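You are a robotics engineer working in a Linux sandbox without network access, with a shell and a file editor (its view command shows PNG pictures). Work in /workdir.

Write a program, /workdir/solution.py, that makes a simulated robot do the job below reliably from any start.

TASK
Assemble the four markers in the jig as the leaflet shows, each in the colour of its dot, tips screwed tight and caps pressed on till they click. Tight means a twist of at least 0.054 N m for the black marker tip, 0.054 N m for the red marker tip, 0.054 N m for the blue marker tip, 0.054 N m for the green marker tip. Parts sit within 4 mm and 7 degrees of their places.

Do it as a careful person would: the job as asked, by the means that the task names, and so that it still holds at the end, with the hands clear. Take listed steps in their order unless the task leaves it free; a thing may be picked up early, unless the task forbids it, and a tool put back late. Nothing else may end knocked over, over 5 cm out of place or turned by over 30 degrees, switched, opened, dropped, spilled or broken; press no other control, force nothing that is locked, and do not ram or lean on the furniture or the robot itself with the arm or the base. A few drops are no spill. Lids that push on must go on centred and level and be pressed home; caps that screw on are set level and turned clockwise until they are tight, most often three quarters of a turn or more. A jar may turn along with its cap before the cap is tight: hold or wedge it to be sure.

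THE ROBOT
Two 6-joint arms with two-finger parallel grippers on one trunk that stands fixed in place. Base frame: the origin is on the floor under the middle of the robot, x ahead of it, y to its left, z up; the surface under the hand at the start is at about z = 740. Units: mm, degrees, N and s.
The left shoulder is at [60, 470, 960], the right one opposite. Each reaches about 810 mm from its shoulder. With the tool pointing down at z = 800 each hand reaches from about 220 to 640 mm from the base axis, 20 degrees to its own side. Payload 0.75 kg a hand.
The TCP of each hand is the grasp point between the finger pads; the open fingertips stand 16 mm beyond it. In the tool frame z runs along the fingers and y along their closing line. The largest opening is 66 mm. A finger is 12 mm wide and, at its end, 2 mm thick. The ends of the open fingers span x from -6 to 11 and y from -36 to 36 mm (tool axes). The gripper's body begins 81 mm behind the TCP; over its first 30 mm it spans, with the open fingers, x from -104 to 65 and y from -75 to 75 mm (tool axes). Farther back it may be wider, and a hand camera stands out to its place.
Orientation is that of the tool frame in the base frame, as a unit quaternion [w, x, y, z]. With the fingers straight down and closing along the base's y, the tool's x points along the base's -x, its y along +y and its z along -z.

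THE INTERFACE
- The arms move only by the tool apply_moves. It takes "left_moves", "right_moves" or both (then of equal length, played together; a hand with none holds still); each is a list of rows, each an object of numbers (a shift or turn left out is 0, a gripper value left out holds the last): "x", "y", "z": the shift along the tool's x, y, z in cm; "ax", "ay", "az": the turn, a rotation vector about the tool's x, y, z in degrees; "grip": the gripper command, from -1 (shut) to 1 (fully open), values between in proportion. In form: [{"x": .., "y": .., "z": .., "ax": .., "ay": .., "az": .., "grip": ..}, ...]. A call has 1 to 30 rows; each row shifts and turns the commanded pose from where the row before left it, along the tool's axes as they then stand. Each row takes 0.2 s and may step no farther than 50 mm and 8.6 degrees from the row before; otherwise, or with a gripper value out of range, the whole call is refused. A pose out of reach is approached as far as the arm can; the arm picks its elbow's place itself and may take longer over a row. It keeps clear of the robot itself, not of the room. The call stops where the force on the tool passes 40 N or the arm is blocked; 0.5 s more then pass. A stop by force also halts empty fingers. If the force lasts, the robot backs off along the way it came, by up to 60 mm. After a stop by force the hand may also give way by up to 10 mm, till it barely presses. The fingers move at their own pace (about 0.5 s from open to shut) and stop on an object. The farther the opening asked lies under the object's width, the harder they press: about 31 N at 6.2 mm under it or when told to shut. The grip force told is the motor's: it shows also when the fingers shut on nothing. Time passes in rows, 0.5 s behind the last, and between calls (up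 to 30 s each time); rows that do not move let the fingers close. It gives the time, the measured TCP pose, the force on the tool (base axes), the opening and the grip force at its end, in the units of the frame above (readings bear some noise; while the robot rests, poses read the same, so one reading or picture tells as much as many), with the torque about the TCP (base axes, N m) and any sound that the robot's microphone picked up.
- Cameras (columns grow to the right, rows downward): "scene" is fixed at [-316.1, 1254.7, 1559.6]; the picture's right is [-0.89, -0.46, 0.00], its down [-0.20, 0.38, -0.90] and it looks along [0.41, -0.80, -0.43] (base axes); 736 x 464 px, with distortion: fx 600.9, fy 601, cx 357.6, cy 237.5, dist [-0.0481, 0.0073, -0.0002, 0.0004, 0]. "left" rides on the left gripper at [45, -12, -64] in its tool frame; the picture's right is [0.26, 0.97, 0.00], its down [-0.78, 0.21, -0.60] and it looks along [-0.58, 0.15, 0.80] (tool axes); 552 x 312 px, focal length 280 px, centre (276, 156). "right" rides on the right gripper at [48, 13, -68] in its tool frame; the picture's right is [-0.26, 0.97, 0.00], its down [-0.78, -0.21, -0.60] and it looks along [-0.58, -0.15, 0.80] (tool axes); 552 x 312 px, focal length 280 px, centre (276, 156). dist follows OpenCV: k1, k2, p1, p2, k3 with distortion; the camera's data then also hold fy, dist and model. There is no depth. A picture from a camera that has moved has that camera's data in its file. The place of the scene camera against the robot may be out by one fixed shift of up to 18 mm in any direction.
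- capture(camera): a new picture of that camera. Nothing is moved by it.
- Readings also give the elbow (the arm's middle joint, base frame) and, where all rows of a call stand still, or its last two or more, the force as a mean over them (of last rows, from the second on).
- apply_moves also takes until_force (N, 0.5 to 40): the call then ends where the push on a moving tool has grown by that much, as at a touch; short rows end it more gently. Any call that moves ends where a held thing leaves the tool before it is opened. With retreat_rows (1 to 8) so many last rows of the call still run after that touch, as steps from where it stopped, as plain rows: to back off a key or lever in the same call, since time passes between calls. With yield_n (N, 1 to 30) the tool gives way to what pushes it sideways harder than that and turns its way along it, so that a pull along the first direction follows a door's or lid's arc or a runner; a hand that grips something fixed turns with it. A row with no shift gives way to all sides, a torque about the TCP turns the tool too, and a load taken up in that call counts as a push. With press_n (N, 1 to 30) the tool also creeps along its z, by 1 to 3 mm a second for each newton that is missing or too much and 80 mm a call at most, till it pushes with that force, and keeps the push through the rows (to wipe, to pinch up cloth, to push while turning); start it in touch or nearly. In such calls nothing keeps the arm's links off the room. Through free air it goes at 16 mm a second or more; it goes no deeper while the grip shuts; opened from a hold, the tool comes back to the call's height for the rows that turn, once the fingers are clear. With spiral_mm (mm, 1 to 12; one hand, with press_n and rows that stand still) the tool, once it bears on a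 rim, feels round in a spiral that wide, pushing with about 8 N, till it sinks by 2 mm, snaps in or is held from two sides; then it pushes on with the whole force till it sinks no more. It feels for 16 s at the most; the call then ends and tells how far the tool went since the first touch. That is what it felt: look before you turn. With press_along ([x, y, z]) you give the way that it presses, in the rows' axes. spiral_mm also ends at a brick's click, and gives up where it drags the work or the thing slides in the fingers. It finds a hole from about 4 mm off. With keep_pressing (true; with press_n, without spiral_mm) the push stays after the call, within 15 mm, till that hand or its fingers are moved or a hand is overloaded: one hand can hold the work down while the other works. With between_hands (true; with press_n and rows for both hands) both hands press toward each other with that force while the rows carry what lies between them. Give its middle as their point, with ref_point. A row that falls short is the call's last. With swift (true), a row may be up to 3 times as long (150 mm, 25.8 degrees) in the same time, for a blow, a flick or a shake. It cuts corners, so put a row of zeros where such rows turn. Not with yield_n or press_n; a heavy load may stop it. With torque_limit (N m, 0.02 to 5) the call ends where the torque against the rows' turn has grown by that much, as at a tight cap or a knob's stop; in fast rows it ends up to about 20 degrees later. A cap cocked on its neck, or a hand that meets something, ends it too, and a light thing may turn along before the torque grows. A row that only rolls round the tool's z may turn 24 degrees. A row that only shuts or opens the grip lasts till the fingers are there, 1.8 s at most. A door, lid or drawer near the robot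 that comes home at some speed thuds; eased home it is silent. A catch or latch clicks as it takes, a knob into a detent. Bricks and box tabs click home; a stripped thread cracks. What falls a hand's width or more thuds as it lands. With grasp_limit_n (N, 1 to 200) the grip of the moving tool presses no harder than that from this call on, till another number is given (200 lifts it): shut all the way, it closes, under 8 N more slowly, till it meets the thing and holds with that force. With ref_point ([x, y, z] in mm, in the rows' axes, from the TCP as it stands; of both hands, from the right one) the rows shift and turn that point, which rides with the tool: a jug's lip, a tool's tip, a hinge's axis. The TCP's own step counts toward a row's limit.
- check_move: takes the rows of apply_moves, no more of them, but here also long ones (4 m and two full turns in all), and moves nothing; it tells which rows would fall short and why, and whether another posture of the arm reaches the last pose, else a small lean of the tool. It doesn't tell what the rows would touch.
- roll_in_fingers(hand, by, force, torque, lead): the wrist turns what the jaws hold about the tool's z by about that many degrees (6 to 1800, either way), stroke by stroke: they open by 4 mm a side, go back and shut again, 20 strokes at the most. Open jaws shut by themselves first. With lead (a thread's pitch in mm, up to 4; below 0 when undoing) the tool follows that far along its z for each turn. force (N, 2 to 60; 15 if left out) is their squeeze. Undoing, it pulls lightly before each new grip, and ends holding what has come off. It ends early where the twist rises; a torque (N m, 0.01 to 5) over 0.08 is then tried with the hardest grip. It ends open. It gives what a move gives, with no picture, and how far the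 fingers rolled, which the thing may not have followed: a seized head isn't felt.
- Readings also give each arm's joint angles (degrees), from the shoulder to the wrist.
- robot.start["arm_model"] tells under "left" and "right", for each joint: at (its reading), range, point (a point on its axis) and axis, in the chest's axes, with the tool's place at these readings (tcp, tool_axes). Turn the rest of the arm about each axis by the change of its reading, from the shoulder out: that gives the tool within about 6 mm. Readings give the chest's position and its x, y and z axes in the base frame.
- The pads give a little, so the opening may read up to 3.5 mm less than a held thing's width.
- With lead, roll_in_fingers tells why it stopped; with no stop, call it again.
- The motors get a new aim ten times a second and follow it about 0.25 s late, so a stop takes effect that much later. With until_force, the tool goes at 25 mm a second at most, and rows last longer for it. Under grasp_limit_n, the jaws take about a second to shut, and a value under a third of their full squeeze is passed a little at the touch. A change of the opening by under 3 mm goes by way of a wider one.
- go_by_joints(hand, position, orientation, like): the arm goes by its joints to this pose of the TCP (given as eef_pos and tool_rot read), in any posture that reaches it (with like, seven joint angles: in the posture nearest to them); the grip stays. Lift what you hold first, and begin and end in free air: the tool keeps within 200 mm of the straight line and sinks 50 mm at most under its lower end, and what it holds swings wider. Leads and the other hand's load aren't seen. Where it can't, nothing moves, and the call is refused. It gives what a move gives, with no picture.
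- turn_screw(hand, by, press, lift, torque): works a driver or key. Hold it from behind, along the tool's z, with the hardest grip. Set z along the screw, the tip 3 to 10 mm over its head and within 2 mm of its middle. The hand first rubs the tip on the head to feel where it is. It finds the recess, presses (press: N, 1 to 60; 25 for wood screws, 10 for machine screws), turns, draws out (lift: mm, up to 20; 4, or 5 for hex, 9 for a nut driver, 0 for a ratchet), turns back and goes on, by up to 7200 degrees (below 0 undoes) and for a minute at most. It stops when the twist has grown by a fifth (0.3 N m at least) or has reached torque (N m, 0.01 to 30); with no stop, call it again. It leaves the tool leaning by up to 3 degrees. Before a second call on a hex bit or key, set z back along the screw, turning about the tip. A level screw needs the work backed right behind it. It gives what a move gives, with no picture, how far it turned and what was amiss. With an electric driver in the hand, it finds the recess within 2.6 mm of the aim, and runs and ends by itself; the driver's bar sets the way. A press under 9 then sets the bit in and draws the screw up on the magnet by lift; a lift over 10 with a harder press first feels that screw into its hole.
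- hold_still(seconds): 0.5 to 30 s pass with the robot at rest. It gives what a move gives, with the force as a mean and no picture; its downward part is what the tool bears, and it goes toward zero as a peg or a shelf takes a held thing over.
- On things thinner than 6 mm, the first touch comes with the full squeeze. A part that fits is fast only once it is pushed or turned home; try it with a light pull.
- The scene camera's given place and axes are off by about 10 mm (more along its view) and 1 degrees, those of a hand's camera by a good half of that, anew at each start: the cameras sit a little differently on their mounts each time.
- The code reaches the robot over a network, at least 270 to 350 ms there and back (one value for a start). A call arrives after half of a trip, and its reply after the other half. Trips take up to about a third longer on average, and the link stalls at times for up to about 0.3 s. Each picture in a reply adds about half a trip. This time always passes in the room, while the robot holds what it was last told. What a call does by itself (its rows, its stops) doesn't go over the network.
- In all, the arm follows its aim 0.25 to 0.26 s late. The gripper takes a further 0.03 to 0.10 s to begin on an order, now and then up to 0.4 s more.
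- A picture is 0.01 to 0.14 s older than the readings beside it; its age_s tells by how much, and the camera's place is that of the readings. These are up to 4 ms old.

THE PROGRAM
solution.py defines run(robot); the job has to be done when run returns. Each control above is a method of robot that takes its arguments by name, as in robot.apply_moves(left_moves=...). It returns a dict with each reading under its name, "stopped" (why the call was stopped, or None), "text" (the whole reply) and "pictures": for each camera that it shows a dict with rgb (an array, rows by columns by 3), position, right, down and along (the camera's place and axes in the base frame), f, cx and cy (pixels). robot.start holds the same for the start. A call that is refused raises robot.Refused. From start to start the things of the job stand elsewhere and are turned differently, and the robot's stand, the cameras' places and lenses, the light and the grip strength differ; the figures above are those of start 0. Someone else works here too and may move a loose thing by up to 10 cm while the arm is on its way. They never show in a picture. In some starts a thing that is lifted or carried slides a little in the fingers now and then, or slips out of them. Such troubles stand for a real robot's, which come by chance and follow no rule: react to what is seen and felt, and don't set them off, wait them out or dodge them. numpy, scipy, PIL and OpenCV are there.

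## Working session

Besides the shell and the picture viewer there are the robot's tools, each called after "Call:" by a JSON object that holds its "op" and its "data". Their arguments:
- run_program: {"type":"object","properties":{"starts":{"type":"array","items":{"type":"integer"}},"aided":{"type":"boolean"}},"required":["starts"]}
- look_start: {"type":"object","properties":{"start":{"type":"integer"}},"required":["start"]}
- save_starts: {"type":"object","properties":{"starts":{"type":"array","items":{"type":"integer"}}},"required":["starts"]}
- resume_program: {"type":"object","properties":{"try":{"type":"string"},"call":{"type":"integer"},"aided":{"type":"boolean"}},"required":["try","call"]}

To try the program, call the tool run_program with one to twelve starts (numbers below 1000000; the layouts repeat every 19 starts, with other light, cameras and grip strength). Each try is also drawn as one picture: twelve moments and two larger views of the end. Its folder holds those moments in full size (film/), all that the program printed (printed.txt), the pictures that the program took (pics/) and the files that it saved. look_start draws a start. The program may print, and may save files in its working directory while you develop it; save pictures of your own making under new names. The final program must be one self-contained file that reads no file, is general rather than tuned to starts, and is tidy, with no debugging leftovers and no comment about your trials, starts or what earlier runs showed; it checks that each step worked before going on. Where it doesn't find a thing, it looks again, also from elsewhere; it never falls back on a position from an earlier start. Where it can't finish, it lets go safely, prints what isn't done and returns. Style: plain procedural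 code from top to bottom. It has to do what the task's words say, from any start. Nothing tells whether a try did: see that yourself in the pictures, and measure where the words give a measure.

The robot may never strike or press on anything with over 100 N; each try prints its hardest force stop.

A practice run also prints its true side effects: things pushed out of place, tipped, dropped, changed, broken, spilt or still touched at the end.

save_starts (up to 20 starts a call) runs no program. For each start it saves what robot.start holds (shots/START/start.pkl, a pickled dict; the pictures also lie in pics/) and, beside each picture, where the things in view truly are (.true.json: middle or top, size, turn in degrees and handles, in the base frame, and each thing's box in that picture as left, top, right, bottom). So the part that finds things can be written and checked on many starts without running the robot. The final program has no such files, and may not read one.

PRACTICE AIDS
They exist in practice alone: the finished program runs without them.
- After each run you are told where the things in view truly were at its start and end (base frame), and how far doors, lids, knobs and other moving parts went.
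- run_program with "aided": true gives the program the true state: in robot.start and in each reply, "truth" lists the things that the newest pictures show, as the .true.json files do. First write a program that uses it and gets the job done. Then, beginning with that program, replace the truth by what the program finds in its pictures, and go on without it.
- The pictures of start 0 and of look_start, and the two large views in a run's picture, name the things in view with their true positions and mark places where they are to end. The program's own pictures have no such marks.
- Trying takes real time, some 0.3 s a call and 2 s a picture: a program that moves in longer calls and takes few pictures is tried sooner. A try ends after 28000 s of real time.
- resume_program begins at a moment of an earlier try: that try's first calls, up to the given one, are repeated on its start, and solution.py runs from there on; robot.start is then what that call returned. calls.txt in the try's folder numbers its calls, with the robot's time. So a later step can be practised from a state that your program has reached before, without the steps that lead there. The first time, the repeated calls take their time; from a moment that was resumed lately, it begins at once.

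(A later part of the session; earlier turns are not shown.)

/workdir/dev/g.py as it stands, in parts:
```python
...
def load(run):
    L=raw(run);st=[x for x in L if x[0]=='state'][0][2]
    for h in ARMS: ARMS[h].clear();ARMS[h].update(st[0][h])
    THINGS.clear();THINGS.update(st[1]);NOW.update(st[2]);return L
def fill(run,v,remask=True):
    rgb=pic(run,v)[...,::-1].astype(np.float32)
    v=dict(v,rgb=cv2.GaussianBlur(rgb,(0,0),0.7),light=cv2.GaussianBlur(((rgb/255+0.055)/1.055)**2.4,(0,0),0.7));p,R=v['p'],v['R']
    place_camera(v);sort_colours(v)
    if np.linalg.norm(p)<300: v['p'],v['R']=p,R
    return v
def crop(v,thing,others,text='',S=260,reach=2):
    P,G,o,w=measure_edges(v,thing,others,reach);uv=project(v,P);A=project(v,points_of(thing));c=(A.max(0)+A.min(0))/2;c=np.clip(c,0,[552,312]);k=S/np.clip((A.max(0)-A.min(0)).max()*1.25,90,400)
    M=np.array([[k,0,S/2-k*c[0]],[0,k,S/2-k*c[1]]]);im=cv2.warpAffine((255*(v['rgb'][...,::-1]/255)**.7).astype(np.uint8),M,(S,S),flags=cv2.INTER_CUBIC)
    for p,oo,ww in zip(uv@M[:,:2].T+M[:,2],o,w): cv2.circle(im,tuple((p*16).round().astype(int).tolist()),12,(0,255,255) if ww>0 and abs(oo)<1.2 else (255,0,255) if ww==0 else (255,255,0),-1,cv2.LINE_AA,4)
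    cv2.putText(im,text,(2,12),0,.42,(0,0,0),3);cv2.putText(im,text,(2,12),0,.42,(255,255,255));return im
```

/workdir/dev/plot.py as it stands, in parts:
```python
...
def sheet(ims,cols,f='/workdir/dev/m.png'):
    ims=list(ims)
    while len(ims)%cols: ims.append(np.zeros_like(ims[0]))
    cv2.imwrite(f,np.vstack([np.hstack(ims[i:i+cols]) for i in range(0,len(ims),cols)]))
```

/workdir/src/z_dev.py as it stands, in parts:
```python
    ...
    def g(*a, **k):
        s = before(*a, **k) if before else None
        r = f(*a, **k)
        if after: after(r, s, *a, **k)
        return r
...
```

Call:
{"op": "run_program", "data": {"starts": [86,88,89,90,91,92,93,94,105,106], "aided": true}}

```text
start 86: the program ran to its end; ended at 1584 s after 792 calls; force stops 0; side effects: none; picture: runs/027_start86/film.png
truly, at the start (base frame, mm): marker jig middle [522.0, -34.0, 761.0], turned 10.0 degrees; black band barrel middle [311.0, 173.0, 779.0], turned -13.0 degrees; black ink core middle [498.0, 245.0, 789.0], turned -90.0 degrees; red band barrel middle [666.0, 257.0, 779.0], turned 154.0 degrees; red ink core middle [498.0, 141.0, 789.0], turned -90.0 degrees; blue band barrel middle [573.0, 252.0, 779.0], turned 35.0 degrees; blue ink core middle [497.0, 297.0, 789.0], turned -90.0 degrees; green band barrel middle [372.0, 101.0, 779.0], turned -158.0 degrees; green ink core middle [498.0, 193.0, 789.0], turned -90.0 degrees; black marker tip middle [325.0, -412.0, 766.0], turned 164.0 degrees; black marker cap middle [374.0, -315.0, 760.0], turned 28.0 degrees; red marker tip middle [627.0, -304.0, 766.0], turned 104.0 degrees; red marker cap middle [467.0, -235.0, 760.0], turned -163.0 degrees; blue marker tip middle [538.0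, -533.0, 766.0], turned -166.0 degrees; blue marker cap middle [544.0, -139.0, 760.0], turned 1.0 degrees; green marker tip middle [530.0, -225.0, 766.0], turned -77.0 degrees
truly, at the end (base frame, mm): marker jig middle [522.0, -34.0, 761.0], turned 10.0 degrees; black band barrel middle [411.0, -53.0, 795.0], turned 158.0 degrees; black ink core middle [412.0, -54.0, 803.0], turned 63.0 degrees; red band barrel middle [485.0, -41.0, 795.0], turned -13.0 degrees; red ink core middle [484.0, -40.0, 803.0], turned 132.0 degrees; blue band barrel middle [559.0, -28.0, 795.0], turned -110.0 degrees; blue ink core middle [560.0, -28.0, 803.0], turned 68.0 degrees; green band barrel middle [633.0, -15.0, 795.0], turned -3.0 degrees; red marker tip middle [485.0, -41.0, 860.0], turned 178.0 degrees; blue marker tip middle [559.0, -28.0, 860.0], turned -25.0 degrees; blue marker cap middle [559.0, -28.0, 875.0], turned 16.0 degrees; green marker tip middle [633.0, -15.0, 860.0], turned -130.0 degrees; green marker cap middle [633.0, -15.0, 875.0], turned 118.0 degrees; tip rack middle [500.0, -395.0, 749.0], turned -90.0 degrees; barrel rack middle [466.0, 220.0, 749.0], turned -90.0 degrees

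start 88: the program ran to its end; ended at 1378 s after 666 calls; force stops 0; side effects: none; picture: runs/027_start88/film.png
truly, at the start (base frame, mm): marker jig middle [450.0, -40.0, 761.0], turned -90.0 degrees; black band barrel middle [538.0, 420.0, 779.0], turned -152.0 degrees; black ink core middle [497.0, 265.0, 789.0], turned -91.0 degrees; red band barrel middle [341.0, 127.0, 779.0], turned -88.0 degrees; red ink core middle [496.0, 161.0, 789.0], turned -91.0 degrees; blue band barrel middle [620.0, 112.0, 779.0], turned 58.0 degrees; blue ink core middle [497.0, 317.0, 789.0], turned -91.0 degrees; green band barrel middle [274.0, 243.0, 779.0], turned -170.0 degrees; green ink core middle [496.0, 213.0, 789.0], turned -91.0 degrees; black marker tip middle [680.0, -399.0, 766.0], turned -38.0 degrees; black marker cap middle [578.0, -178.0, 760.0], turned 128.0 degrees; red marker tip middle [557.0, -25.0, 766.0], turned 86.0 degrees; red marker cap middle [352.0, -299.0, 760.0], turned 148.0 degrees; blue marker tip middle [694.0, -277.0, 766.0], turned 119.0 degrees; blue marker cap middle [286.0, -383.0, 760.0], turned -1.0 degrees; green marker tip middle [347.0, 63.0, 766.0], turned 121.0 degrees
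truly, at the end (base frame, mm): marker jig middle [450.0, -40.0, 761.0], turned -90.0 degrees; black band barrel middle [450.0, 73.0, 795.0], turned 62.0 degrees; red band barrel middle [450.0, -3.0, 795.0], turned 125.0 degrees; blue band barrel middle [450.0, -78.0, 795.0], turned -80.0 degrees; green band barrel middle [450.0, -153.0, 795.0], turned 28.0 degrees; black marker tip middle [450.0, 73.0, 860.0], turned 130.0 degrees; black marker cap middle [450.0, 73.0, 875.0], turned -172.0 degrees; red marker tip middle [450.0, -3.0, 860.0], turned 153.0 degrees; red marker cap middle [450.0, -3.0, 875.0], turned 178.0 degrees; blue marker tip middle [450.0, -78.0, 860.0], turned -169.0 degrees; blue marker cap middle [450.0, -78.0, 875.0], turned 29.0 degrees; green marker tip middle [450.0, -153.0, 860.0], turned 154.0 degrees; green marker cap middle [450.0, -153.0, 875.0], turned 120.0 degrees; tip rack middle [450.0, -345.0, 749.0], turned -90.0 degrees; barrel rack middle [465.0, 240.0, 749.0], turned -90.0 degrees

start 89: the program ran to its end; ended at 1565 s after 796 calls; force stops 0; side effects: none; picture: runs/027_start89/film.png
truly, at the start (base frame, mm): marker jig middle [450.0, -90.0, 761.0], turned -90.0 degrees; black band barrel middle [611.0, 68.0, 779.0], turned -134.0 degrees; black ink core middle [461.0, 262.0, 789.0], turned -82.0 degrees; red band barrel middle [597.0, 168.0, 779.0], turned 163.0 degrees; red ink core middle [475.0, 159.0, 789.0], turned -82.0 degrees; blue band barrel middle [535.0, 15.0, 779.0], turned 58.0 degrees; blue ink core middle [454.0, 313.0, 789.0], turned -82.0 degrees; green band barrel middle [297.0, 260.0, 779.0], turned 6.0 degrees; green ink core middle [468.0, 210.0, 789.0],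 turned -82.0 degrees; black marker tip middle [569.0, -220.0, 766.0], turned 90.0 degrees; black marker cap middle [301.0, -406.0, 760.0], turned 126.0 degrees; red marker tip middle [552.0, -92.0, 766.0], turned 147.0 degrees; red marker cap middle [376.0, -251.0, 760.0], turned -100.0 degrees; blue marker tip middle [380.0, -538.0, 766.0], turned -45.0 degrees; blue marker cap middle [322.0, -119.0, 760.0], turned 154.0 degrees; green marker tip middle [602.0, -497.0, 766.0], turned 88.0 degrees
truly, at the end (base frame, mm): marker jig middle [450.0, -90.0, 761.0], turned -90.0 degrees; black band barrel middle [451.0, 23.0, 795.0], turned 32.0 degrees; red band barrel middle [450.0, -53.0, 795.0], turned -6.0 degrees; blue band barrel middle [450.0, -128.0, 795.0], turned -96.0 degrees; green band barrel middle [450.0, -203.0, 795.0], turned 20.0 degrees; black marker tip middle [451.0, 23.0, 860.0], turned 137.0 degrees; black marker cap middle [451.0, 23.0, 875.0], turned 83.0 degrees; red marker tip middle [450.0, -53.0, 860.0], turned 169.0 degrees; red marker cap middle [450.0, -53.0, 875.0], turned -129.0 degrees; blue marker tip middle [450.0, -128.0, 860.0], turned 27.0 degrees; blue marker cap middle [450.0, -128.0, 875.0], turned 139.0 degrees; green marker tip middle [450.0, -203.0, 860.0], turned -3.0 degrees; green marker cap middle [450.0, -203.0, 875.0], turned -76.0 degrees; tip rack middle [450.0, -395.0, 749.0], turned -90.0 degrees; barrel rack middle [432.0, 233.0, 749.0], turned -82.0 degrees

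start 90: the program ran to its end; ended at 1372 s after 668 calls; force stops 0; side effects: none; picture: runs/027_start90/film.png
truly, at the start (base frame, mm): marker jig middle [450.0, -40.0, 761.0], turned -90.0 degrees; black band barrel middle [323.0, 163.0, 779.0], turned -138.0 degrees; black ink core middle [559.0, 265.0, 789.0], turned -96.0 degrees; red band barrel middle [428.0, 333.0, 779.0], turned -133.0 degrees; red ink core middle [549.0, 161.0, 789.0], turned -96.0 degrees; blue band barrel middle [551.0, -78.0, 779.0], turned 84.0 degrees; blue ink core middle [564.0, 316.0, 789.0], turned -96.0 degrees; green band barrel middle [409.0, 486.0, 779.0], turned -88.0 degrees; green ink core middle [554.0, 213.0, 789.0], turned -96.0 degrees; black marker tip middle [300.0, -231.0, 766.0], turned 127.0 degrees; black marker cap middle [336.0, -149.0, 760.0], turned -25.0 degrees; red marker tip middle [486.0, -546.0, 766.0], turned 24.0 degrees; red marker cap middle [546.0, -171.0, 760.0], turned -30.0 degrees; blue marker tip middle [609.0, -171.0, 766.0], turned -90.0 degrees; blue marker cap middle [559.0, -491.0, 760.0], turned 41.0 degrees; green marker tip middle [557.0, -246.0, 766.0], turned 111.0 degrees
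truly, at the end (base frame, mm): marker jig middle [450.0, -40.0, 761.0], turned -90.0 degrees; black band barrel middle [450.0, 73.0, 795.0], turned 35.0 degrees; red band barrel middle [450.0, -3.0, 795.0], turned 50.0 degrees; blue band barrel middle [450.0, -78.0, 795.0], turned -54.0 degrees; green band barrel middle [450.0, -153.0, 795.0], turned 40.0 degrees; black marker tip middle [450.0, 73.0, 860.0], turned 165.0 degrees; black marker cap middle [450.0, 73.0, 875.0], turned -9.0 degrees; red marker tip middle [450.0, -3.0, 860.0], turned 118.0 degrees; red marker cap middle [450.0, -3.0, 875.0], turned -75.0 degrees; blue marker tip middle [450.0, -78.0, 860.0], turned -36.0 degrees; blue marker cap middle [450.0, -78.0, 875.0], turned 87.0 degrees; green marker tip middle [450.0, -153.0, 860.0], turned 164.0 degrees; green marker cap middle [450.0, -153.0, 875.0], turned -82.0 degrees; tip rack middle [450.0, -345.0, 749.0], turned -90.0 degrees; barrel rack middle [526.0, 242.0, 749.0], turned -96.0 degrees

start 91: the program ran to its end; ended at 1401 s after 683 calls; force stops 0; side effects: none; picture: runs/027_start91/film.png
truly, at the start (base frame, mm): marker jig middle [450.0, -40.0, 761.0], turned -90.0 degrees; black band barrel middle [349.0, 214.0, 779.0], turned 85.0 degrees; black ink core middle [466.0, 289.0, 789.0], turned -90.0 degrees; red band barrel middle [603.0, 320.0, 779.0], turned -18.0 degrees; red ink core middle [467.0, 185.0, 789.0], turned -90.0 degrees; blue band barrel middle [550.0, 380.0, 779.0], turned -69.0 degrees; blue ink core middle [466.0, 341.0, 789.0], turned -90.0 degrees; green band barrel middle [279.0, 21.0, 779.0], turned -102.0 degrees; green ink core middle [467.0, 237.0, 789.0],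 turned -90.0 degrees; black marker tip middle [365.0, -444.0, 766.0], turned 17.0 degrees; black marker cap middle [299.0, -152.0, 760.0], turned 177.0 degrees; red marker tip middle [652.0, -197.0, 766.0], turned 127.0 degrees; red marker cap middle [566.0, -540.0, 760.0], turned 146.0 degrees; blue marker tip middle [557.0, -235.0, 766.0], turned -85.0 degrees; blue marker cap middle [536.0, 18.0, 760.0], turned 131.0 degrees; green marker tip middle [317.0, -371.0, 766.0], turned -168.0 degrees
truly, at the end (base frame, mm): marker jig middle [450.0, -40.0, 761.0], turned -90.0 degrees; black band barrel middle [450.0, 72.0, 795.0], turned -53.0 degrees; red band barrel middle [450.0, -3.0, 795.0], turned 157.0 degrees; blue band barrel middle [450.0, -77.0, 795.0], turned 116.0 degrees; green band barrel middle [450.0, -153.0, 795.0], turned -21.0 degrees; black marker tip middle [450.0, 72.0, 860.0], turned 130.0 degrees; black marker cap middle [450.0, 72.0, 875.0], turned -152.0 degrees; red marker tip middle [450.0, -3.0, 860.0], turned -177.0 degrees; red marker cap middle [450.0, -3.0, 875.0], turned -169.0 degrees; blue marker tip middle [450.0, -77.0, 860.0], turned -22.0 degrees; blue marker cap middle [450.0, -77.0, 875.0], turned 9.0 degrees; green marker tip middle [450.0, -153.0, 860.0], turned 136.0 degrees; green marker cap middle [450.0, -153.0, 875.0], turned 161.0 degrees; tip rack middle [450.0, -345.0, 749.0], turned -90.0 degrees; barrel rack middle [435.0, 264.0, 749.0], turned -90.0 degrees

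start 92: the program ran to its end; ended at 1293 s after 657 calls; force stops 0; side effects: none; picture: runs/027_start92/film.png
truly, at the start (base frame, mm): marker jig middle [410.0, -59.0, 761.0], turned -157.0 degrees; black band barrel middle [392.0, 358.0, 779.0], turned -76.0 degrees; black ink core middle [572.0, 207.0, 789.0], turned -94.0 degrees; red band barrel middle [288.0, 202.0, 779.0], turned -32.0 degrees; red ink core middle [564.0, 103.0, 789.0], turned -94.0 degrees; blue band barrel middle [285.0, 142.0, 779.0], turned -156.0 degrees; blue ink core middle [576.0, 259.0, 789.0], turned -94.0 degrees; green band barrel middle [452.0, 347.0, 779.0], turned 12.0 degrees; green ink core middle [568.0, 155.0, 789.0], turned -94.0 degrees; black marker tip middle [309.0, -403.0, 766.0], turned -94.0 degrees; black marker cap middle [305.0, -243.0, 760.0], turned 42.0 degrees; red marker tip middle [399.0, -537.0, 766.0], turned -142.0 degrees; red marker cap middle [483.0, -231.0, 760.0], turned 31.0 degrees; blue marker tip middle [422.0, -244.0, 766.0], turned 101.0 degrees; blue marker cap middle [387.0, -610.0, 760.0], turned 85.0 degrees; green marker tip middle [547.0, -254.0, 766.0], turned -59.0 degrees
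truly, at the end (base frame, mm): marker jig middle [410.0, -59.0, 761.0], turned -157.0 degrees; black band barrel middle [513.0, -15.0, 795.0], turned 101.0 degrees; red band barrel middle [445.0, -44.0, 795.0], turned -171.0 degrees; red ink core middle [444.0, -44.0, 803.0], turned 137.0 degrees; blue band barrel middle [376.0, -74.0, 795.0], turned 73.0 degrees; blue ink core middle [375.0, -74.0, 803.0], turned 105.0 degrees; green band barrel middle [307.0, -104.0, 795.0], turned 156.0 degrees; green ink core middle [306.0, -104.0, 803.0], turned 60.0 degrees; black marker tip middle [513.0, -15.0, 860.0], turned 10.0 degrees; black marker cap middle [513.0, -15.0, 875.0], turned 11.0 degrees; red marker tip middle [445.0, -44.0, 860.0], turned -73.0 degrees; red marker cap middle [445.0, -44.0, 875.0], turned 46.0 degrees; blue marker tip middle [376.0, -74.0, 860.0], turned 165.0 degrees; blue marker cap middle [376.0, -74.0, 875.0], turned 164.0 degrees; green marker tip middle [307.0, -104.0, 860.0], turned -21.0 degrees; green marker cap middle [307.0, -104.0, 875.0], turned 142.0 degrees

start 93: the program ran to its end; ended at 1206 s after 588 calls; force stops 0; side effects: none; picture: runs/027_start93/film.png
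truly, at the start (base frame, mm): marker jig middle [400.0, 10.0, 761.0], turned -90.0 degrees; black band barrel middle [548.0, 133.0, 779.0], turned 132.0 degrees; black ink core middle [510.0, 361.0, 789.0], turned -73.0 degrees; red band barrel middle [584.0, 273.0, 779.0], turned -51.0 degrees; red ink core middle [540.0, 262.0, 789.0], turned -73.0 degrees; blue band barrel middle [490.0, 33.0, 779.0], turned 179.0 degrees; blue ink core middle [494.0, 411.0, 789.0], turned -73.0 degrees; green band barrel middle [340.0, 216.0, 779.0], turned 117.0 degrees; green ink core middle [525.0, 312.0, 789.0], turned -73.0 degrees; black marker tip middle [533.0, -329.0, 766.0], turned -79.0 degrees; black marker cap middle [327.0, -146.0, 760.0], turned 99.0 degrees; red marker tip middle [493.0, -159.0, 766.0], turned -160.0 degrees; red marker cap middle [566.0, -451.0, 760.0], turned 114.0 degrees; blue marker tip middle [500.0, -280.0, 766.0], turned 45.0 degrees; blue marker cap middle [509.0, -66.0, 760.0], turned 123.0 degrees; green marker tip middle [510.0, -18.0, 766.0], turned -150.0 degrees
truly, at the end (base frame, mm): marker jig middle [400.0, 10.0, 761.0], turned -90.0 degrees; black band barrel middle [400.0, 122.0, 795.0], turned -11.0 degrees; red band barrel middle [400.0, 47.0, 795.0], turned 143.0 degrees; blue band barrel middle [400.0, -28.0, 795.0], turned 31.0 degrees; green band barrel middle [400.0, -102.0, 795.0], turned -24.0 degrees; black marker tip middle [400.0, 122.0, 860.0], turned 32.0 degrees; black marker cap middle [400.0, 122.0, 875.0], turned 97.0 degrees; red marker tip middle [400.0, 47.0, 860.0], turned -85.0 degrees; red marker cap middle [400.0, 47.0, 875.0], turned 156.0 degrees; blue marker tip middle [400.0, -28.0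, 860.0], turned 166.0 degrees; blue marker cap middle [400.0, -28.0, 875.0], turned 138.0 degrees; green marker tip middle [400.0, -102.0, 860.0], turned -140.0 degrees; green marker cap middle [400.0, -102.0, 875.0], turned -25.0 degrees; tip rack middle [400.0, -295.0, 749.0], turned -90.0 degrees; barrel rack middle [488.0, 328.0, 749.0], turned -73.0 degrees

start 94: the program ran to its end; ended at 1282 s after 631 calls; force stops 0; side effects: none; picture: runs/027_start94/film.png
truly, at the start (base frame, mm): marker jig middle [450.0, -40.0, 761.0], turned -90.0 degrees; black band barrel middle [560.0, 122.0, 779.0], turned 113.0 degrees; black ink core middle [403.0, 299.0, 789.0], turned -105.0 degrees; red band barrel middle [368.0, 153.0, 779.0], turned 27.0 degrees; red ink core middle [375.0, 199.0, 789.0], turned -105.0 degrees; blue band barrel middle [659.0, 364.0, 779.0], turned -28.0 degrees; blue ink core middle [416.0, 349.0, 789.0], turned -105.0 degrees; green band barrel middle [587.0, -32.0, 779.0], turned -153.0 degrees; green ink core middle [389.0, 249.0, 789.0], turned -105.0 degrees; black marker tip middle [304.0, -232.0, 766.0], turned -136.0 degrees; black marker cap middle [294.0, -306.0, 760.0], turned 100.0 degrees; red marker tip middle [337.0, 12.0, 766.0], turned -160.0 degrees; red marker cap middle [347.0, -465.0, 760.0], turned -69.0 degrees; blue marker tip middle [628.0, -378.0, 766.0], turned -28.0 degrees; blue marker cap middle [677.0, -483.0, 760.0], turned -140.0 degrees; green marker tip middle [673.0, -336.0, 766.0], turned 127.0 degrees
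truly, at the end (base frame, mm): marker jig middle [450.0, -40.0, 761.0], turned -90.0 degrees; black band barrel middle [450.0, 72.0, 795.0], turned -43.0 degrees; red band barrel middle [450.0, -3.0, 795.0], turned -70.0 degrees; blue band barrel middle [450.0, -77.0, 795.0], turned 164.0 degrees; green band barrel middle [450.0, -152.0, 795.0], turned 73.0 degrees; black marker tip middle [450.0, 72.0, 860.0], turned -53.0 degrees; black marker cap middle [450.0, 72.0, 875.0], turned 160.0 degrees; red marker tip middle [450.0, -3.0, 860.0], turned -136.0 degrees; red marker cap middle [450.0, -3.0, 875.0], turned 4.0 degrees; blue marker tip middle [450.0, -77.0, 860.0], turned 72.0 degrees; blue marker cap middle [450.0, -77.0, 875.0], turned -94.0 degrees; green marker tip middle [450.0, -152.0, 860.0], turned -177.0 degrees; green marker cap middle [450.0, -152.0, 875.0], turned 36.0 degrees; barrel rack middle [365.0, 283.0, 749.0], turned -105.0 degrees; tip rack middle [450.0, -345.0, 749.0], turned -90.0 degrees

start 105: the program ran to its end; ended at 1739 s after 901 calls; force stops 0; side effects: none; picture: runs/027_start105/film.png
truly, at the start (base frame, mm): marker jig middle [522.0, -34.0, 761.0], turned 10.0 degrees; black band barrel middle [311.0, 173.0, 779.0], turned -13.0 degrees; black ink core middle [498.0, 245.0, 789.0], turned -90.0 degrees; red band barrel middle [666.0, 257.0, 779.0], turned 154.0 degrees; red ink core middle [498.0, 141.0, 789.0], turned -90.0 degrees; blue band barrel middle [573.0, 252.0, 779.0], turned 35.0 degrees; blue ink core middle [497.0, 297.0, 789.0], turned -90.0 degrees; green band barrel middle [372.0, 101.0, 779.0], turned -158.0 degrees; green ink core middle [498.0, 193.0, 789.0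], turned -90.0 degrees; black marker tip middle [325.0, -412.0, 766.0], turned 164.0 degrees; black marker cap middle [374.0, -315.0, 760.0], turned 28.0 degrees; red marker tip middle [627.0, -304.0, 766.0], turned 104.0 degrees; red marker cap middle [467.0, -235.0, 760.0], turned -163.0 degrees; blue marker tip middle [538.0, -533.0, 766.0], turned -166.0 degrees; blue marker cap middle [544.0, -139.0, 760.0], turned 1.0 degrees; green marker tip middle [530.0, -225.0, 766.0], turned -77.0 degrees
truly, at the end (base frame, mm): marker jig middle [522.0, -34.0, 761.0], turned 10.0 degrees; black band barrel middle [411.0, -53.0, 795.0], turned -175.0 degrees; black ink core middle [411.0, -52.0, 803.0], turned 101.0 degrees; red band barrel middle [485.0, -41.0, 795.0], turned -23.0 degrees; red ink core middle [484.0, -40.0, 803.0], turned 123.0 degrees; blue band barrel middle [559.0, -27.0, 795.0], turned -107.0 degrees; blue ink core middle [559.0, -27.0, 803.0], turned 69.0 degrees; green band barrel middle [633.0, -15.0, 795.0], turned -14.0 degrees; green ink core middle [634.0, -15.0, 803.0], turned 119.0 degrees; black marker tip middle [411.0, -53.0, 860.0], turned -133.0 degrees; black marker cap middle [411.0, -53.0, 875.0], turned 43.0 degrees; red marker tip middle [485.0, -41.0, 860.0], turned 165.0 degrees; red marker cap middle [485.0, -41.0, 875.0], turned -148.0 degrees; blue marker tip middle [559.0, -27.0, 860.0], turned -164.0 degrees; blue marker cap middle [559.0, -27.0, 875.0], turned 16.0 degrees; green marker tip middle [633.0, -15.0, 860.0], turned -141.0 degrees

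start 106: the program ran to its end; ended at 1693 s after 823 calls; force stops 0; side effects: none; picture: runs/027_start106/film.png
truly, at the start (base frame, mm): marker jig middle [542.0, -33.0, 761.0], turned -100.0 degrees; black band barrel middle [398.0, -40.0, 779.0], turned 139.0 degrees; black ink core middle [516.0, 280.0, 789.0], turned -91.0 degrees; red band barrel middle [395.0, 400.0, 779.0], turned -91.0 degrees; red ink core middle [514.0, 176.0, 789.0], turned -91.0 degrees; blue band barrel middle [440.0, 100.0, 779.0], turned -112.0 degrees; blue ink core middle [516.0, 332.0, 789.0], turned -91.0 degrees; green band barrel middle [633.0, 240.0, 779.0], turned -144.0 degrees; green ink core middle [515.0, 228.0, 789.0], turned -91.0 degrees; black marker tip middle [383.0, -447.0, 766.0], turned -144.0 degrees; black marker cap middle [651.0, -203.0, 760.0], turned 40.0 degrees; red marker tip middle [659.0, -370.0, 766.0], turned 52.0 degrees; red marker cap middle [361.0, -131.0, 760.0], turned -48.0 degrees; blue marker tip middle [596.0, -299.0, 766.0], turned 138.0 degrees; blue marker cap middle [510.0, -512.0, 760.0], turned 85.0 degrees; green marker tip middle [512.0, -221.0, 766.0], turned 48.0 degrees
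truly, at the end (base frame, mm): marker jig middle [542.0, -33.0, 761.0], turned -100.0 degrees; black band barrel middle [562.0, 78.0, 795.0], turned 33.0 degrees; red band barrel middle [548.0, 4.0, 795.0], turned 111.0 degrees; blue band barrel middle [535.0, -70.0, 795.0], turned 72.0 degrees; green band barrel middle [522.0, -143.0, 795.0], turned 2.0 degrees; black marker tip middle [562.0, 78.0, 860.0], turned -7.0 degrees; black marker cap middle [562.0, 78.0, 875.0], turned 87.0 degrees; red marker tip middle [548.0, 4.0, 860.0], turned 105.0 degrees; red marker cap middle [548.0, 4.0, 875.0], turned -32.0 degrees; blue marker tip middle [535.0, -70.0, 860.0], turned -152.0 degrees; blue marker cap middle [535.0, -70.0, 875.0], turned 118.0 degrees; green marker tip middle [522.0, -143.0, 860.0], turned 29.0 degrees; green marker cap middle [522.0, -143.0, 875.0], turned 135.0 degrees; tip rack middle [500.0, -345.0, 749.0], turned -90.0 degrees; barrel rack middle [486.0, 254.0, 749.0], turned -91.0 degrees
```

```bash
cd /workdir && python3 dev/s.py 027 10 | cut -c1-165
```

```text
027_start105 calls/t 900 1733.1 cpu 69 adv 23 snaps 4 rel 900 900 899 900 misses 7 settle 1.3 minq 0.74 sight blue-barrel@234 
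       232 490.0 enter right blue-core <h45 t30> ([-0.0 0.1 3.9] [0.5 -0.9 3.5] [-0.7 0.6 3.2]) -> False
       333 685.4 settle False 3 [-1.1 -1.1 -7.9]
027_start106 calls/t 822 1688.0 cpu 61 adv 27 snaps 4 rel 900 901 899 899 misses 0 settle 1.1 minq 0.73 sight blue-barrel@227 
       558 1161.1 settle False 3 [2.9 1.0 8.5]
027_start86 calls/t 791 1578.1 cpu 69 adv 22 snaps 4 rel 900 900 900 901 misses 0 settle 0.8 minq 0.67 sight black-barrel@219 
027_start88 calls/t 665 1372.5 cpu 43 adv 25 snaps 4 rel 900 901 899 900 misses 0 settle 0.9 minq 0.79 sight black-core@166 
       367 783.9 !! None {'right hand out of reach, approached as far as the arm can': "row 2 (row 2: the arm would meet the robot's body; short by 8.0 mm and 0.0 de
       367 785.8 settle False 1 [1.0 -0.6 7.1]
027_start89 calls/t 795 1559.8 cpu 45 adv 24 snaps 4 rel 900 900 899 899 misses 17 settle 1.3 minq 0.76 held black-barrel@48 
       65 151.4 enter left black-barrel <h-45 t30> ([0.8 -0.5 5.8] [-0.8 0.1 4.8] [0.7 1.1 4.2]) -> False
       86 188.0 enter left black-barrel <h-45 t30> ([0.8 -0.5 5.8] [-0.8 -1.5 5.7]) -> False
       107 224.7 enter left black-barrel <h-45 t30> ([0.8 -0.5 5.8] [1.5 -1.9 5.8]) -> False
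       130 264.3 enter left black-barrel <h-45 t30> ([0.8 -0.5 5.8] [-1.7 0.4 4.5]) -> False
       130 264.3 put_aside left
       189 370.0 enter left red-barrel <h-60 t25> ([-0.5 0.4 6.3] [1.5 -0.9 6.5] [0.1 -1.5 4.8]) -> False
027_start90 calls/t 667 1366.5 cpu 41 adv 24 snaps 4 rel 901 900 900 900 misses 1 settle 1.0 minq 0.69 sight red-barrel@153 
027_start91 calls/t 682 1396.1 cpu 40 adv 23 snaps 4 rel 900 899 900 900 misses 0 settle 0.9 minq 0.55 sight black-core@177 
027_start92 calls/t 656 1287.8 cpu 40 adv 22 snaps 4 rel 900 900 900 900 misses 0 settle 0.8 minq 0.74 sight green-barrel@187 
027_start93 calls/t 587 1201.2 cpu 40 adv 21 snaps 4 rel 900 900 899 900 misses 5 settle 0.9 minq 0.57 sight black-core@221 
       61 148.6 enter left blue-barrel <h-60 t15> ([-0.2 0.1 3.8] [0.4 -0.9 4.1] [0.6 0.2 4.3]) -> False
027_start94 calls/t 630 1277.4 cpu 40 adv 23 snaps 4 rel 900 900 901 900 misses 0 settle 0.9 minq 0.62 sight green-core@208 
```

View /workdir/runs/027_start86/film.png

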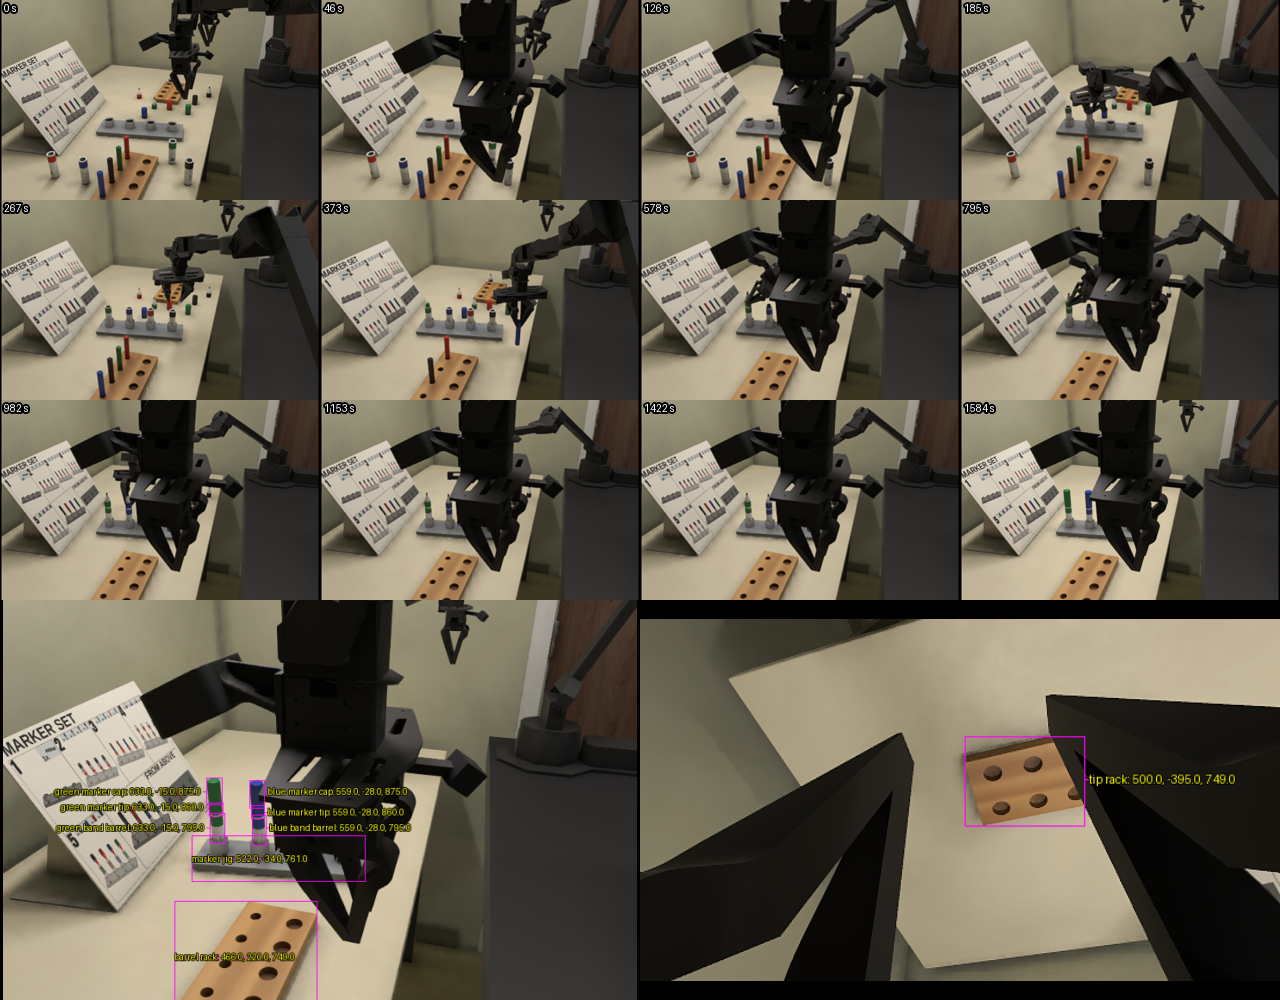

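```bash
cd /workdir && awk '$1>=36 && $1<=200' runs/027_start89/out.txt | grep -v "settle\|ADV" | cut -c1-138 | sed 's/ \+/ /g' | cut -d' ' -f2,4- | head -75; cat dev/v6.py | head -30
```

```text
36 plan_move black-barrel -> (left <h-30 t30> <h-45 t30> black-barrel)
40 sight black-barrel True q0.92 [617.3 69.0 740.8] d [-0.4 -0.2 0.8] T [611, 68] z740 y-134 t0 
43 sight black-barrel True q0.92 [617.0 69.1 741.3] d [-0.3 0.2 0.5] T [611, 68] z740 y-134 t0 
46 pick left black-barrel <h-30 t30> -> True
46 insert left black-barrel <h-45 t30>
48 held black-barrel True q0.76 [34.3 -0.4 65.5] d [0.9 -0.4 0.0] dpitch -1.2 mid [386.3 22.3 843.4] T [381, 22] z806 y-149 t0
48 sight None-jig True q0.96 [456.1 -89.0 739.1] d [0.0 -0.2 -0.9] T [450, -90] z740 y-90 t0 
50 held black-barrel True q0.85 [35.8 -0.1 66.0] d [1.5 0.2 0.5] dpitch -2.2 mid [457.7 21.1 832.8] T [452, 21] z795 y-149 t1
53 touch [1.2 -1.7 7.7] F [-0.3 1.5 3.3]
55 held black-barrel True q0.83 [36.5 -0.2 65.7] d [0.7 -0.1 -0.3] dpitch -0.9 mid [456.9 21.8 835.1] T [451, 21] z797 y-149 t3
58 touch [1.2 -1.3 7.3] F [-1.5 1.7 3.5]
60 held black-barrel True q0.83 [36.7 -0.3 65.6] d [0.3 -0.0 -0.1] dpitch -0.3 mid [455.4 27.0 831.3] T [450, 27] z793 y-149 t3
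64 touch [-0.4 -1.5 6.5] F [1.2 0.4 3.1]
65 enter left black-barrel <h-45 t30> ([0.8 -0.5 5.8] [-0.8 0.1 4.8] [0.7 1.1 4.2]) -> False
67 held black-barrel True q0.91 [38.3 -0.4 64.4] d [1.6 -0.1 -1.1] dpitch -1.7 mid [386.5 22.7 840.4] T [381, 22] z803 y-149 t3
67 sight None-jig True q0.93 [456.0 -89.0 738.8] d [-0.2 0.0 -0.3] T [450, -90] z740 y-90 t0 
69 held black-barrel True q0.85 [38.0 -0.3 64.7] d [-0.3 0.1 0.2] dpitch 0.3 mid [454.7 24.7 833.0] T [449, 24] z795 y-149 t4
71 touch [1.5 -1.4 7.9] F [0.9 -0.9 2.1]
73 held black-barrel True q0.86 [37.9 -0.3 64.8] d [-0.1 -0.0 0.1] dpitch 0.1 mid [454.8 23.0 834.5] T [449, 22] z797 y-149 t4
78 touch [1.2 -1.7 7.6] F [-3.6 3.9 1.6]
80 held black-barrel True q0.87 [38.0 -0.3 64.7] d [0.1 0.0 -0.0] dpitch -0.1 mid [456.0 24.0 834.4] T [450, 24] z796 y-149 t4
85 touch [0.2 -2.2 7.9] F [-0.1 -1.2 2.3]
86 enter left black-barrel <h-45 t30> ([0.8 -0.5 5.8] [-0.8 -1.5 5.7]) -> False
88 held black-barrel True q0.92 [38.5 -0.4 64.4] d [0.5 -0.1 -0.4] dpitch -0.5 mid [378.4 22.7 843.1] T [373, 22] z805 y-149 t4
88 sight None-jig True q0.94 [456.0 -89.0 738.7] d [0.1 0.0 -0.1] T [450, -90] z740 y-90 t0 
90 held black-barrel True q0.89 [38.1 -0.3 64.6] d [-0.4 0.1 0.3] dpitch 0.4 mid [455.4 24.2 833.8] T [449, 24] z795 y-149 t4
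93 touch [0.3 -1.4 8.1] F [-0.6 1.2 3.1]
95 held black-barrel True q0.88 [38.2 -0.2 64.6] d [0.1 0.1 -0.0] dpitch -0.1 mid [455.8 25.5 832.3] T [451, 25] z794 y-149 t4
99 touch [1.8 -1.2 7.4] F [-1.6 1.9 5.0]
101 held black-barrel True q0.87 [38.5 -0.3 64.0] d [0.3 -0.1 -0.6] dpitch -0.1 mid [455.9 24.4 835.2] T [451, 24] z797 y-149 t4
106 touch [2.7 -1.8 8.5] F [-4.0 4.9 2.1]
107 enter left black-barrel <h-45 t30> ([0.8 -0.5 5.8] [1.5 -1.9 5.8]) -> False
109 held black-barrel True q0.90 [39.7 -0.4 63.4] d [1.2 -0.1 -0.6] dpitch -1.4 mid [379.0 23.8 844.0] T [374, 23] z806 y-149 t4
109 sight None-jig True q0.93 [456.2 -89.1 738.7] d [0.1 -0.1 -0.1] T [450, -90] z740 y-90 t0 
111 held black-barrel True q0.88 [39.4 -0.4 63.6] d [-0.2 0.0 0.2] dpitch 0.2 mid [455.0 22.9 832.9] T [450, 22] z795 y-149 t5
116 touch [1.8 -1.3 8.3] F [2.5 -4.1 0.1]
118 held black-barrel True q0.86 [39.4 -0.3 63.7] d [-0.0 0.1 0.1] dpitch -0.0 mid [456.7 24.2 830.3] T [451, 24] z792 y-149 t4
123 touch [1.6 -1.1 7.9] F [0.1 -0.2 1.4]
125 held black-barrel True q0.89 [39.3 -0.3 63.7] d [-0.1 -0.0 0.0] dpitch 0.1 mid [455.4 24.2 835.7] T [450, 24] z797 y-149 t5
129 touch [2.2 -1.2 7.9] F [1.5 -2.2 4.4]
130 enter left black-barrel <h-45 t30> ([0.8 -0.5 5.8] [-1.7 0.4 4.5]) -> False
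130 put_aside left
130 set_down left black-barrel <h-90 t38> black-barrel
132 held black-barrel True q0.83 [39.1 -0.2 63.9] d [-0.2 0.1 0.2] dpitch 0.2 mid [262.6 -38.3 808.8] T [257, -38] z772 y166 t5
134 touch [-0.3 -0.4 -0.3] F [-1.1 -0.1 -0.6]
136 plan_move black-barrel -> (left <h-60 t10> <h-45 t10> black-barrel)
139 sight black-barrel True q0.83 [260.5 -43.7 738.1] d [0.9 -3.1 -1.9] T [254, -44] z740 y165 t0 
142 sight black-barrel True q0.88 [260.8 -43.5 738.4] d [0.3 0.2 0.3] T [254, -44] z740 y165 t0 
147 pick left black-barrel <h-60 t10> -> True
147 insert left black-barrel <h-45 t10>
149 held black-barrel True q0.93 [12.0 -0.9 73.3] d [0.9 -0.9 -0.3] dpitch -0.1 mid [424.9 2.5 843.9] T [420, 2] z805 y-180 t1
149 sight None-jig True q0.97 [456.4 -89.0 738.7] d [0.2 0.1 0.1] T [450, -90] z740 y-90 t0 
151 held black-barrel True q0.84 [12.1 -0.9 73.4] d [0.1 0.0 0.1] dpitch -0.1 mid [456.5 24.3 836.9] T [451, 23] z798 y-180 t0
156 touch [-1.0 0.9 -0.3] F [2.0 -1.3 -0.9]
156 enter left black-barrel <h-45 t10> () -> True
157 touch [-0.9 0.6 -0.1] F [0.6 -0.1 -1.3]
160 sight black-barrel True q0.92 [455.8 23.9 755.1] d [-0.5 0.4 0.4] T [450, 23] z756 y-180 t0 
160 plan_move red-barrel -> (left <h-30 t25> <h-60 t25> red-barrel)
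163 sight red-barrel True q0.93 [602.8 169.1 741.0] d [-0.6 -0.4 1.0] T [597, 168] z740 y163 t0 
166 sight red-barrel True q0.92 [602.6 169.5 741.4] d [-0.1 0.4 0.4] T [597, 168] z740 y163 t0 
169 pick left red-barrel <h-30 t25> -> True
169 insert left red-barrel <h-60 t25>
171 held red-barrel True q0.94 [29.7 -1.5 69.1] d [0.2 -1.5 -0.7] dpitch 0.2 mid [397.7 -51.6 843.1] T [393, -52] z804 y134 t2
171 sight None-jig True q0.98 [456.6 -89.0 738.4] d [0.2 -0.0 -0.3] T [450, -90] z740 y-90 t0 
173 held red-barrel True q0.93 [29.8 -1.6 69.1] d [0.1 -0.0 -0.1] dpitch -0.1 mid [454.7 -51.2 835.0] T [450, -53] z796 y133 t0
175 touch [0.2 -1.7 9.2] F [0.6 -1.0 1.0]
177 held red-barrel True q0.92 [31.8 -1.3 68.0] d [2.0 0.3 -1.0] dpitch -2.1 mid [455.5 -50.6 832.2] T [451, -52] z793 y134 t2
182 touch [1.0 -2.0 9.9] F [-7.6 10.3 -0.5]
184 held red-barrel True q0.95 [34.2 -1.0 66.7] d [2.5 0.3 -1.3] dpitch -2.5 mid [457.6 -51.6 833.2] T [453, -53] z794 y135 t3
188 touch [0.4 -1.5 8.6] F [1.1 -2.2 0.4]
189 enter left red-barrel <h-60 t25> ([-0.5 0.4 6.3] [1.5 -0.9 6.5] [0.1 -1.5 4.8]) -> False
191 held red-barrel True q0.96 [36.4 -1.0 65.2] d [2.2 -0.0 -1.4] dpitch -2.3 mid [385.0 -41.2 840.0] T [381, -43] z801 y135 t3
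191 sight None-jig True q0.94 [456.6 -89.0 738.5] d [0.1 0.0 0.1] T [450, -90] z740 y-90 t0 
193 held red-barrel True q0.96 [36.6 -0.9 65.2] d [0.1 0.1 -0.0] dpitch -0.2 mid [455.7 -50.6 831.3] T [451, -51] z792 y135 t1
195 touch [2.4 -2.2 10.5] F [-4.7 6.6 2.5]
exec(open('/workdir/dev/g.py').read())
import re
# error of the believed foot-to-mouth offset at each look over a mouth, in (outward, sideways) axes
A=[]
for run in runs(*sys.argv[1].split(',')):
    L=load(run);T={};rows={}
    touch={int(l.split()[0]):np.array(re.search(r'touch \[(.*?)\]',l)[1].split(),float) for l in open(f'/workdir/runs/{run}/out.txt') if ' touch ' in l}
    for x in L:
        if x[0]=='capture':
            for th in x[2].get('truth',[]):
                n=th['name'].split();T[n[-1],n[0] if len(n)>2 else None]=dict(th,n=x[1])
        if x[0]=='view': THINGS.clear();THINGS.update(x[3])
        if x[0]=='fit' and np.linalg.norm(x[2][-1]['p'])<300:
            h=x[7][0];k=h['kind'],h['colour'];p,R=x[2][-1]['tool'];c=dict(h,o=p+R@h['o'],R=R@h['R']);m=at_mouth(THINGS[k])['o']
            if np.linalg.norm((c['o']-m)[:2])>8 or k not in T or T[k]['n']!=x[1]: continue
            j=T['jig',None];tm=np.array(j['centre'])+turn(0,0,j['yaw'])@[(COLOURS.index(k[1])-1.5)*75,0,0]
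            e=(middle_of(c)-T[k]['centre'])-(m-tm);out=-unit(R[:,0]*[1,1,0]);side=np.cross(UP,out)
            nt=min([n for n in touch if n>x[1]],default=None)
            if nt: rows.setdefault((k,x[2][-1]['hand'],round(angle_between(-R[:,2],UP)/15)*15),[]).append([-e@out,-e@side,touch[nt]@out,touch[nt]@side,touch[nt][2]>3.5])
    for k,r in rows.items():
        r=np.array(r);A.append((k[0][0],*r.mean(0)[:2]))
        if k[0][0]==sys.argv[2]: print(run[9:],*k[0],*k[1:],len(r),'true-believed',r.mean(0)[:2].round(1),'touch',r.mean(0)[2:4].round(1),'miss',int(r[:,4].sum()))
for k in PARTS:
    a=np.array([x[1:] for x in A if x[0]==k]);print(k,a.mean(0),a.std(0))
```

```bash
cd /workdir && cat > dev/w6.py <<'E'
exec(open('/workdir/dev/g.py').read())
ims=[]
for a in sys.argv[1:]:
    run,ns=a.split('@');L=load(run)
    for n in map(int,ns.split(',')):
        x=[x for x in L if x[0]=='fit' and x[1]==n and np.linalg.norm(x[2][-1]['p'])<300][0]
        v=fill(run,x[2][-1]);ims.append(crop(v,x[7][0],x[4],f"{run[9:]}/{x[1]} {x[3]['kind']} {x[7][1]:.2f}",S=400))
sheet(ims,3)
E
rm -f dev/m.png; python3 dev/w6.py 027_start89@48,55,88,109,149,191; python3 - <<'E'
import pickle
L=pickle.load(open('/workdir/runs/027_start89/log.pkl','rb'))
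for x in L:
    if x[0]=='capture' and x[1] in (48,109):
        print([t for t in x[2]['truth'] if t['name'].startswith('black band')])
E
```

```text
[{'name': 'black band barrel', 'centre': [381.0, 22.0, 845.0], 'size': [22.0, 22.0, 78.0], 'yaw': -149.0, 'tilt': 0, 'foot_top_z': [806.0, 884.0]}]
[{'name': 'black band barrel', 'centre': [374.0, 23.0, 846.0], 'size': [22.0, 22.0, 78.0], 'yaw': -149.0, 'tilt': 4, 'foot_top_z': [806.0, 886.0]}]
```

View /workdir/dev/m.png

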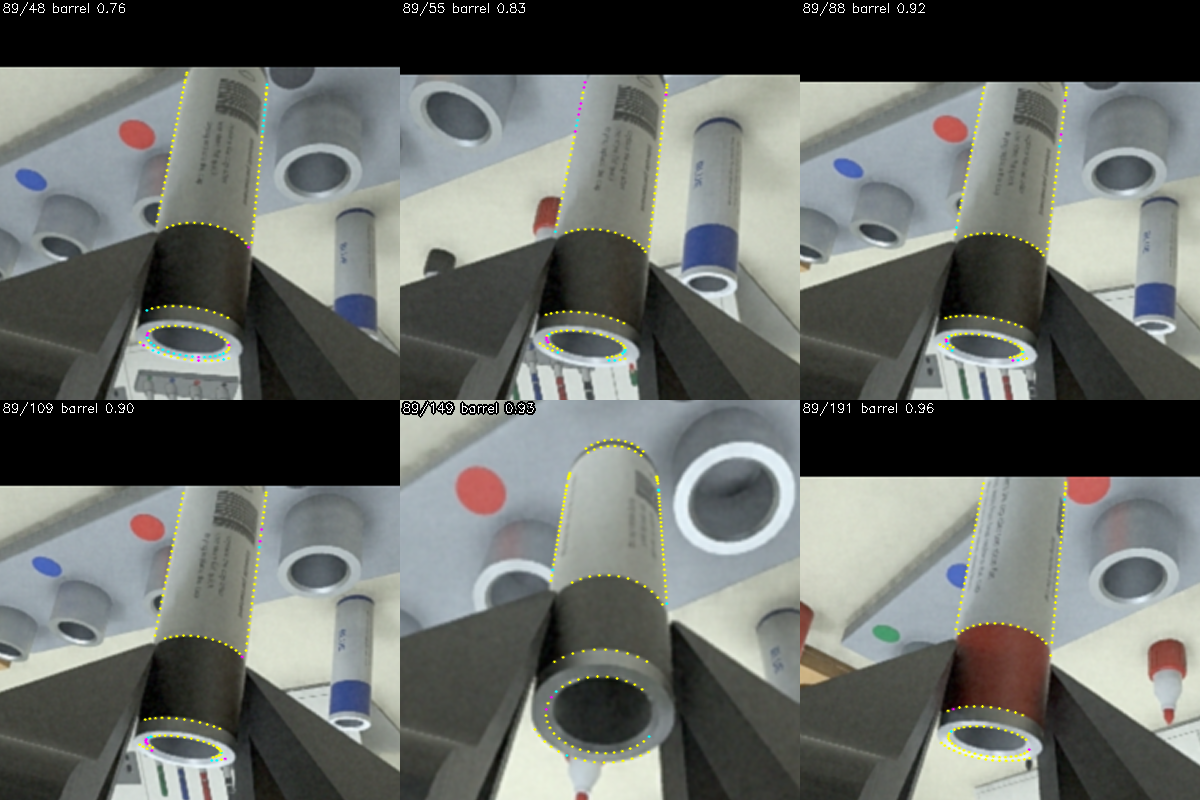

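```bash
cd /workdir && cat > dev/w7.py <<'E'
# swing that vision adds to the grasp's own before the first touch, by kind and tilt
import sys,glob,re,numpy as np
D={}
for f in sorted(sum([glob.glob(f'/workdir/runs/{p}*/out.txt') for p in sys.argv[1:]],[])):
    cur=None
    for l in open(f):
        m=re.search(r' insert (\w+) \w+-(\w+) <h(\S+) t(\d+)',l)
        if m: cur=(m[2],min(int(m[4])//10*10,30));tot=0;ts=[]
        m=re.search(r'held .* dpitch (\S+) .*',l)
        if m and cur:
            tot+=float(m[1]);t=re.search(r' T \[.* t(\d+)',l);ts.append(int(t[1]) if t else np.nan)
        m=re.search(r'touch \[(.*?)\]',l)
        if m and cur: D.setdefault(cur,[]).append((tot,ts[0],ts[-1],float(m[1].split()[2])>4.5));cur=None
        if 'ADVANCE' in l: cur=None
for k in sorted(D):
    v=np.array(D[k]);print(k,len(v),'added %.1f +- %.1f'%(v[:,0].mean(),v[:,0].std()),'true lean by grasp %.1f, after first look %.1f'%(np.nanmean(v[:,1]),np.nanmean(v[:,2])),'missed',int(v[:,3].sum()),v[v[:,3]>0,0].round(1))
E
python3 dev/w7.py 025 026 027
```

```text
('barrel', 0) 35 added -0.1 +- 0.3 true lean by grasp 0.4, after first look 0.2 missed 1 [-0.4]
('barrel', 10) 25 added -0.1 +- 0.3 true lean by grasp 0.7, after first look 0.2 missed 5 [-0.2 -0.6 -0.3  0.   0. ]
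('barrel', 20) 29 added 0.1 +- 0.2 true lean by grasp 0.6, after first look 0.2 missed 6 [ 0.   0.2  0.1 -0.5  0.1 -0.1]
('barrel', 30) 23 added -0.3 +- 1.1 true lean by grasp 0.6, after first look 0.6 missed 6 [ 0.   0.2 -3.5  0.  -3.4  0. ]
('cap', 0) 36 added 0.9 +- 0.7 true lean by grasp 0.2, after first look 0.7 missed 0 []
('cap', 10) 24 added 1.4 +- 0.5 true lean by grasp 0.2, after first look 0.9 missed 0 []
('cap', 20) 24 added 1.5 +- 0.6 true lean by grasp 0.4, after first look 0.9 missed 0 []
('cap', 30) 20 added 0.5 +- 1.1 true lean by grasp 10.1, after first look 10.9 missed 1 [-1.]
('core', 0) 45 added 0.4 +- 0.7 true lean by grasp 0.5, after first look 0.4 missed 1 [-3.2]
('core', 10) 19 added 0.8 +- 0.6 true lean by grasp 0.7, after first look 0.7 missed 0 []
('core', 20) 24 added 0.8 +- 0.6 true lean by grasp 0.6, after first look 1.1 missed 0 []
('core', 30) 19 added 0.8 +- 0.8 true lean by grasp 9.9, after first look 10.5 missed 1 [2.1]
('tip', 0) 43 added -0.3 +- 0.3 true lean by grasp 0.7, after first look 0.2 missed 1 [-0.2]
('tip', 10) 27 added -0.3 +- 0.3 true lean by grasp 0.5, after first look 0.3 missed 0 []
('tip', 20) 21 added -0.5 +- 0.3 true lean by grasp 0.6, after first look 0.4 missed 0 []
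('tip', 30) 14 added 0.4 +- 4.4 true lean by grasp 2.5, after first look 1.1 missed 0 []
```

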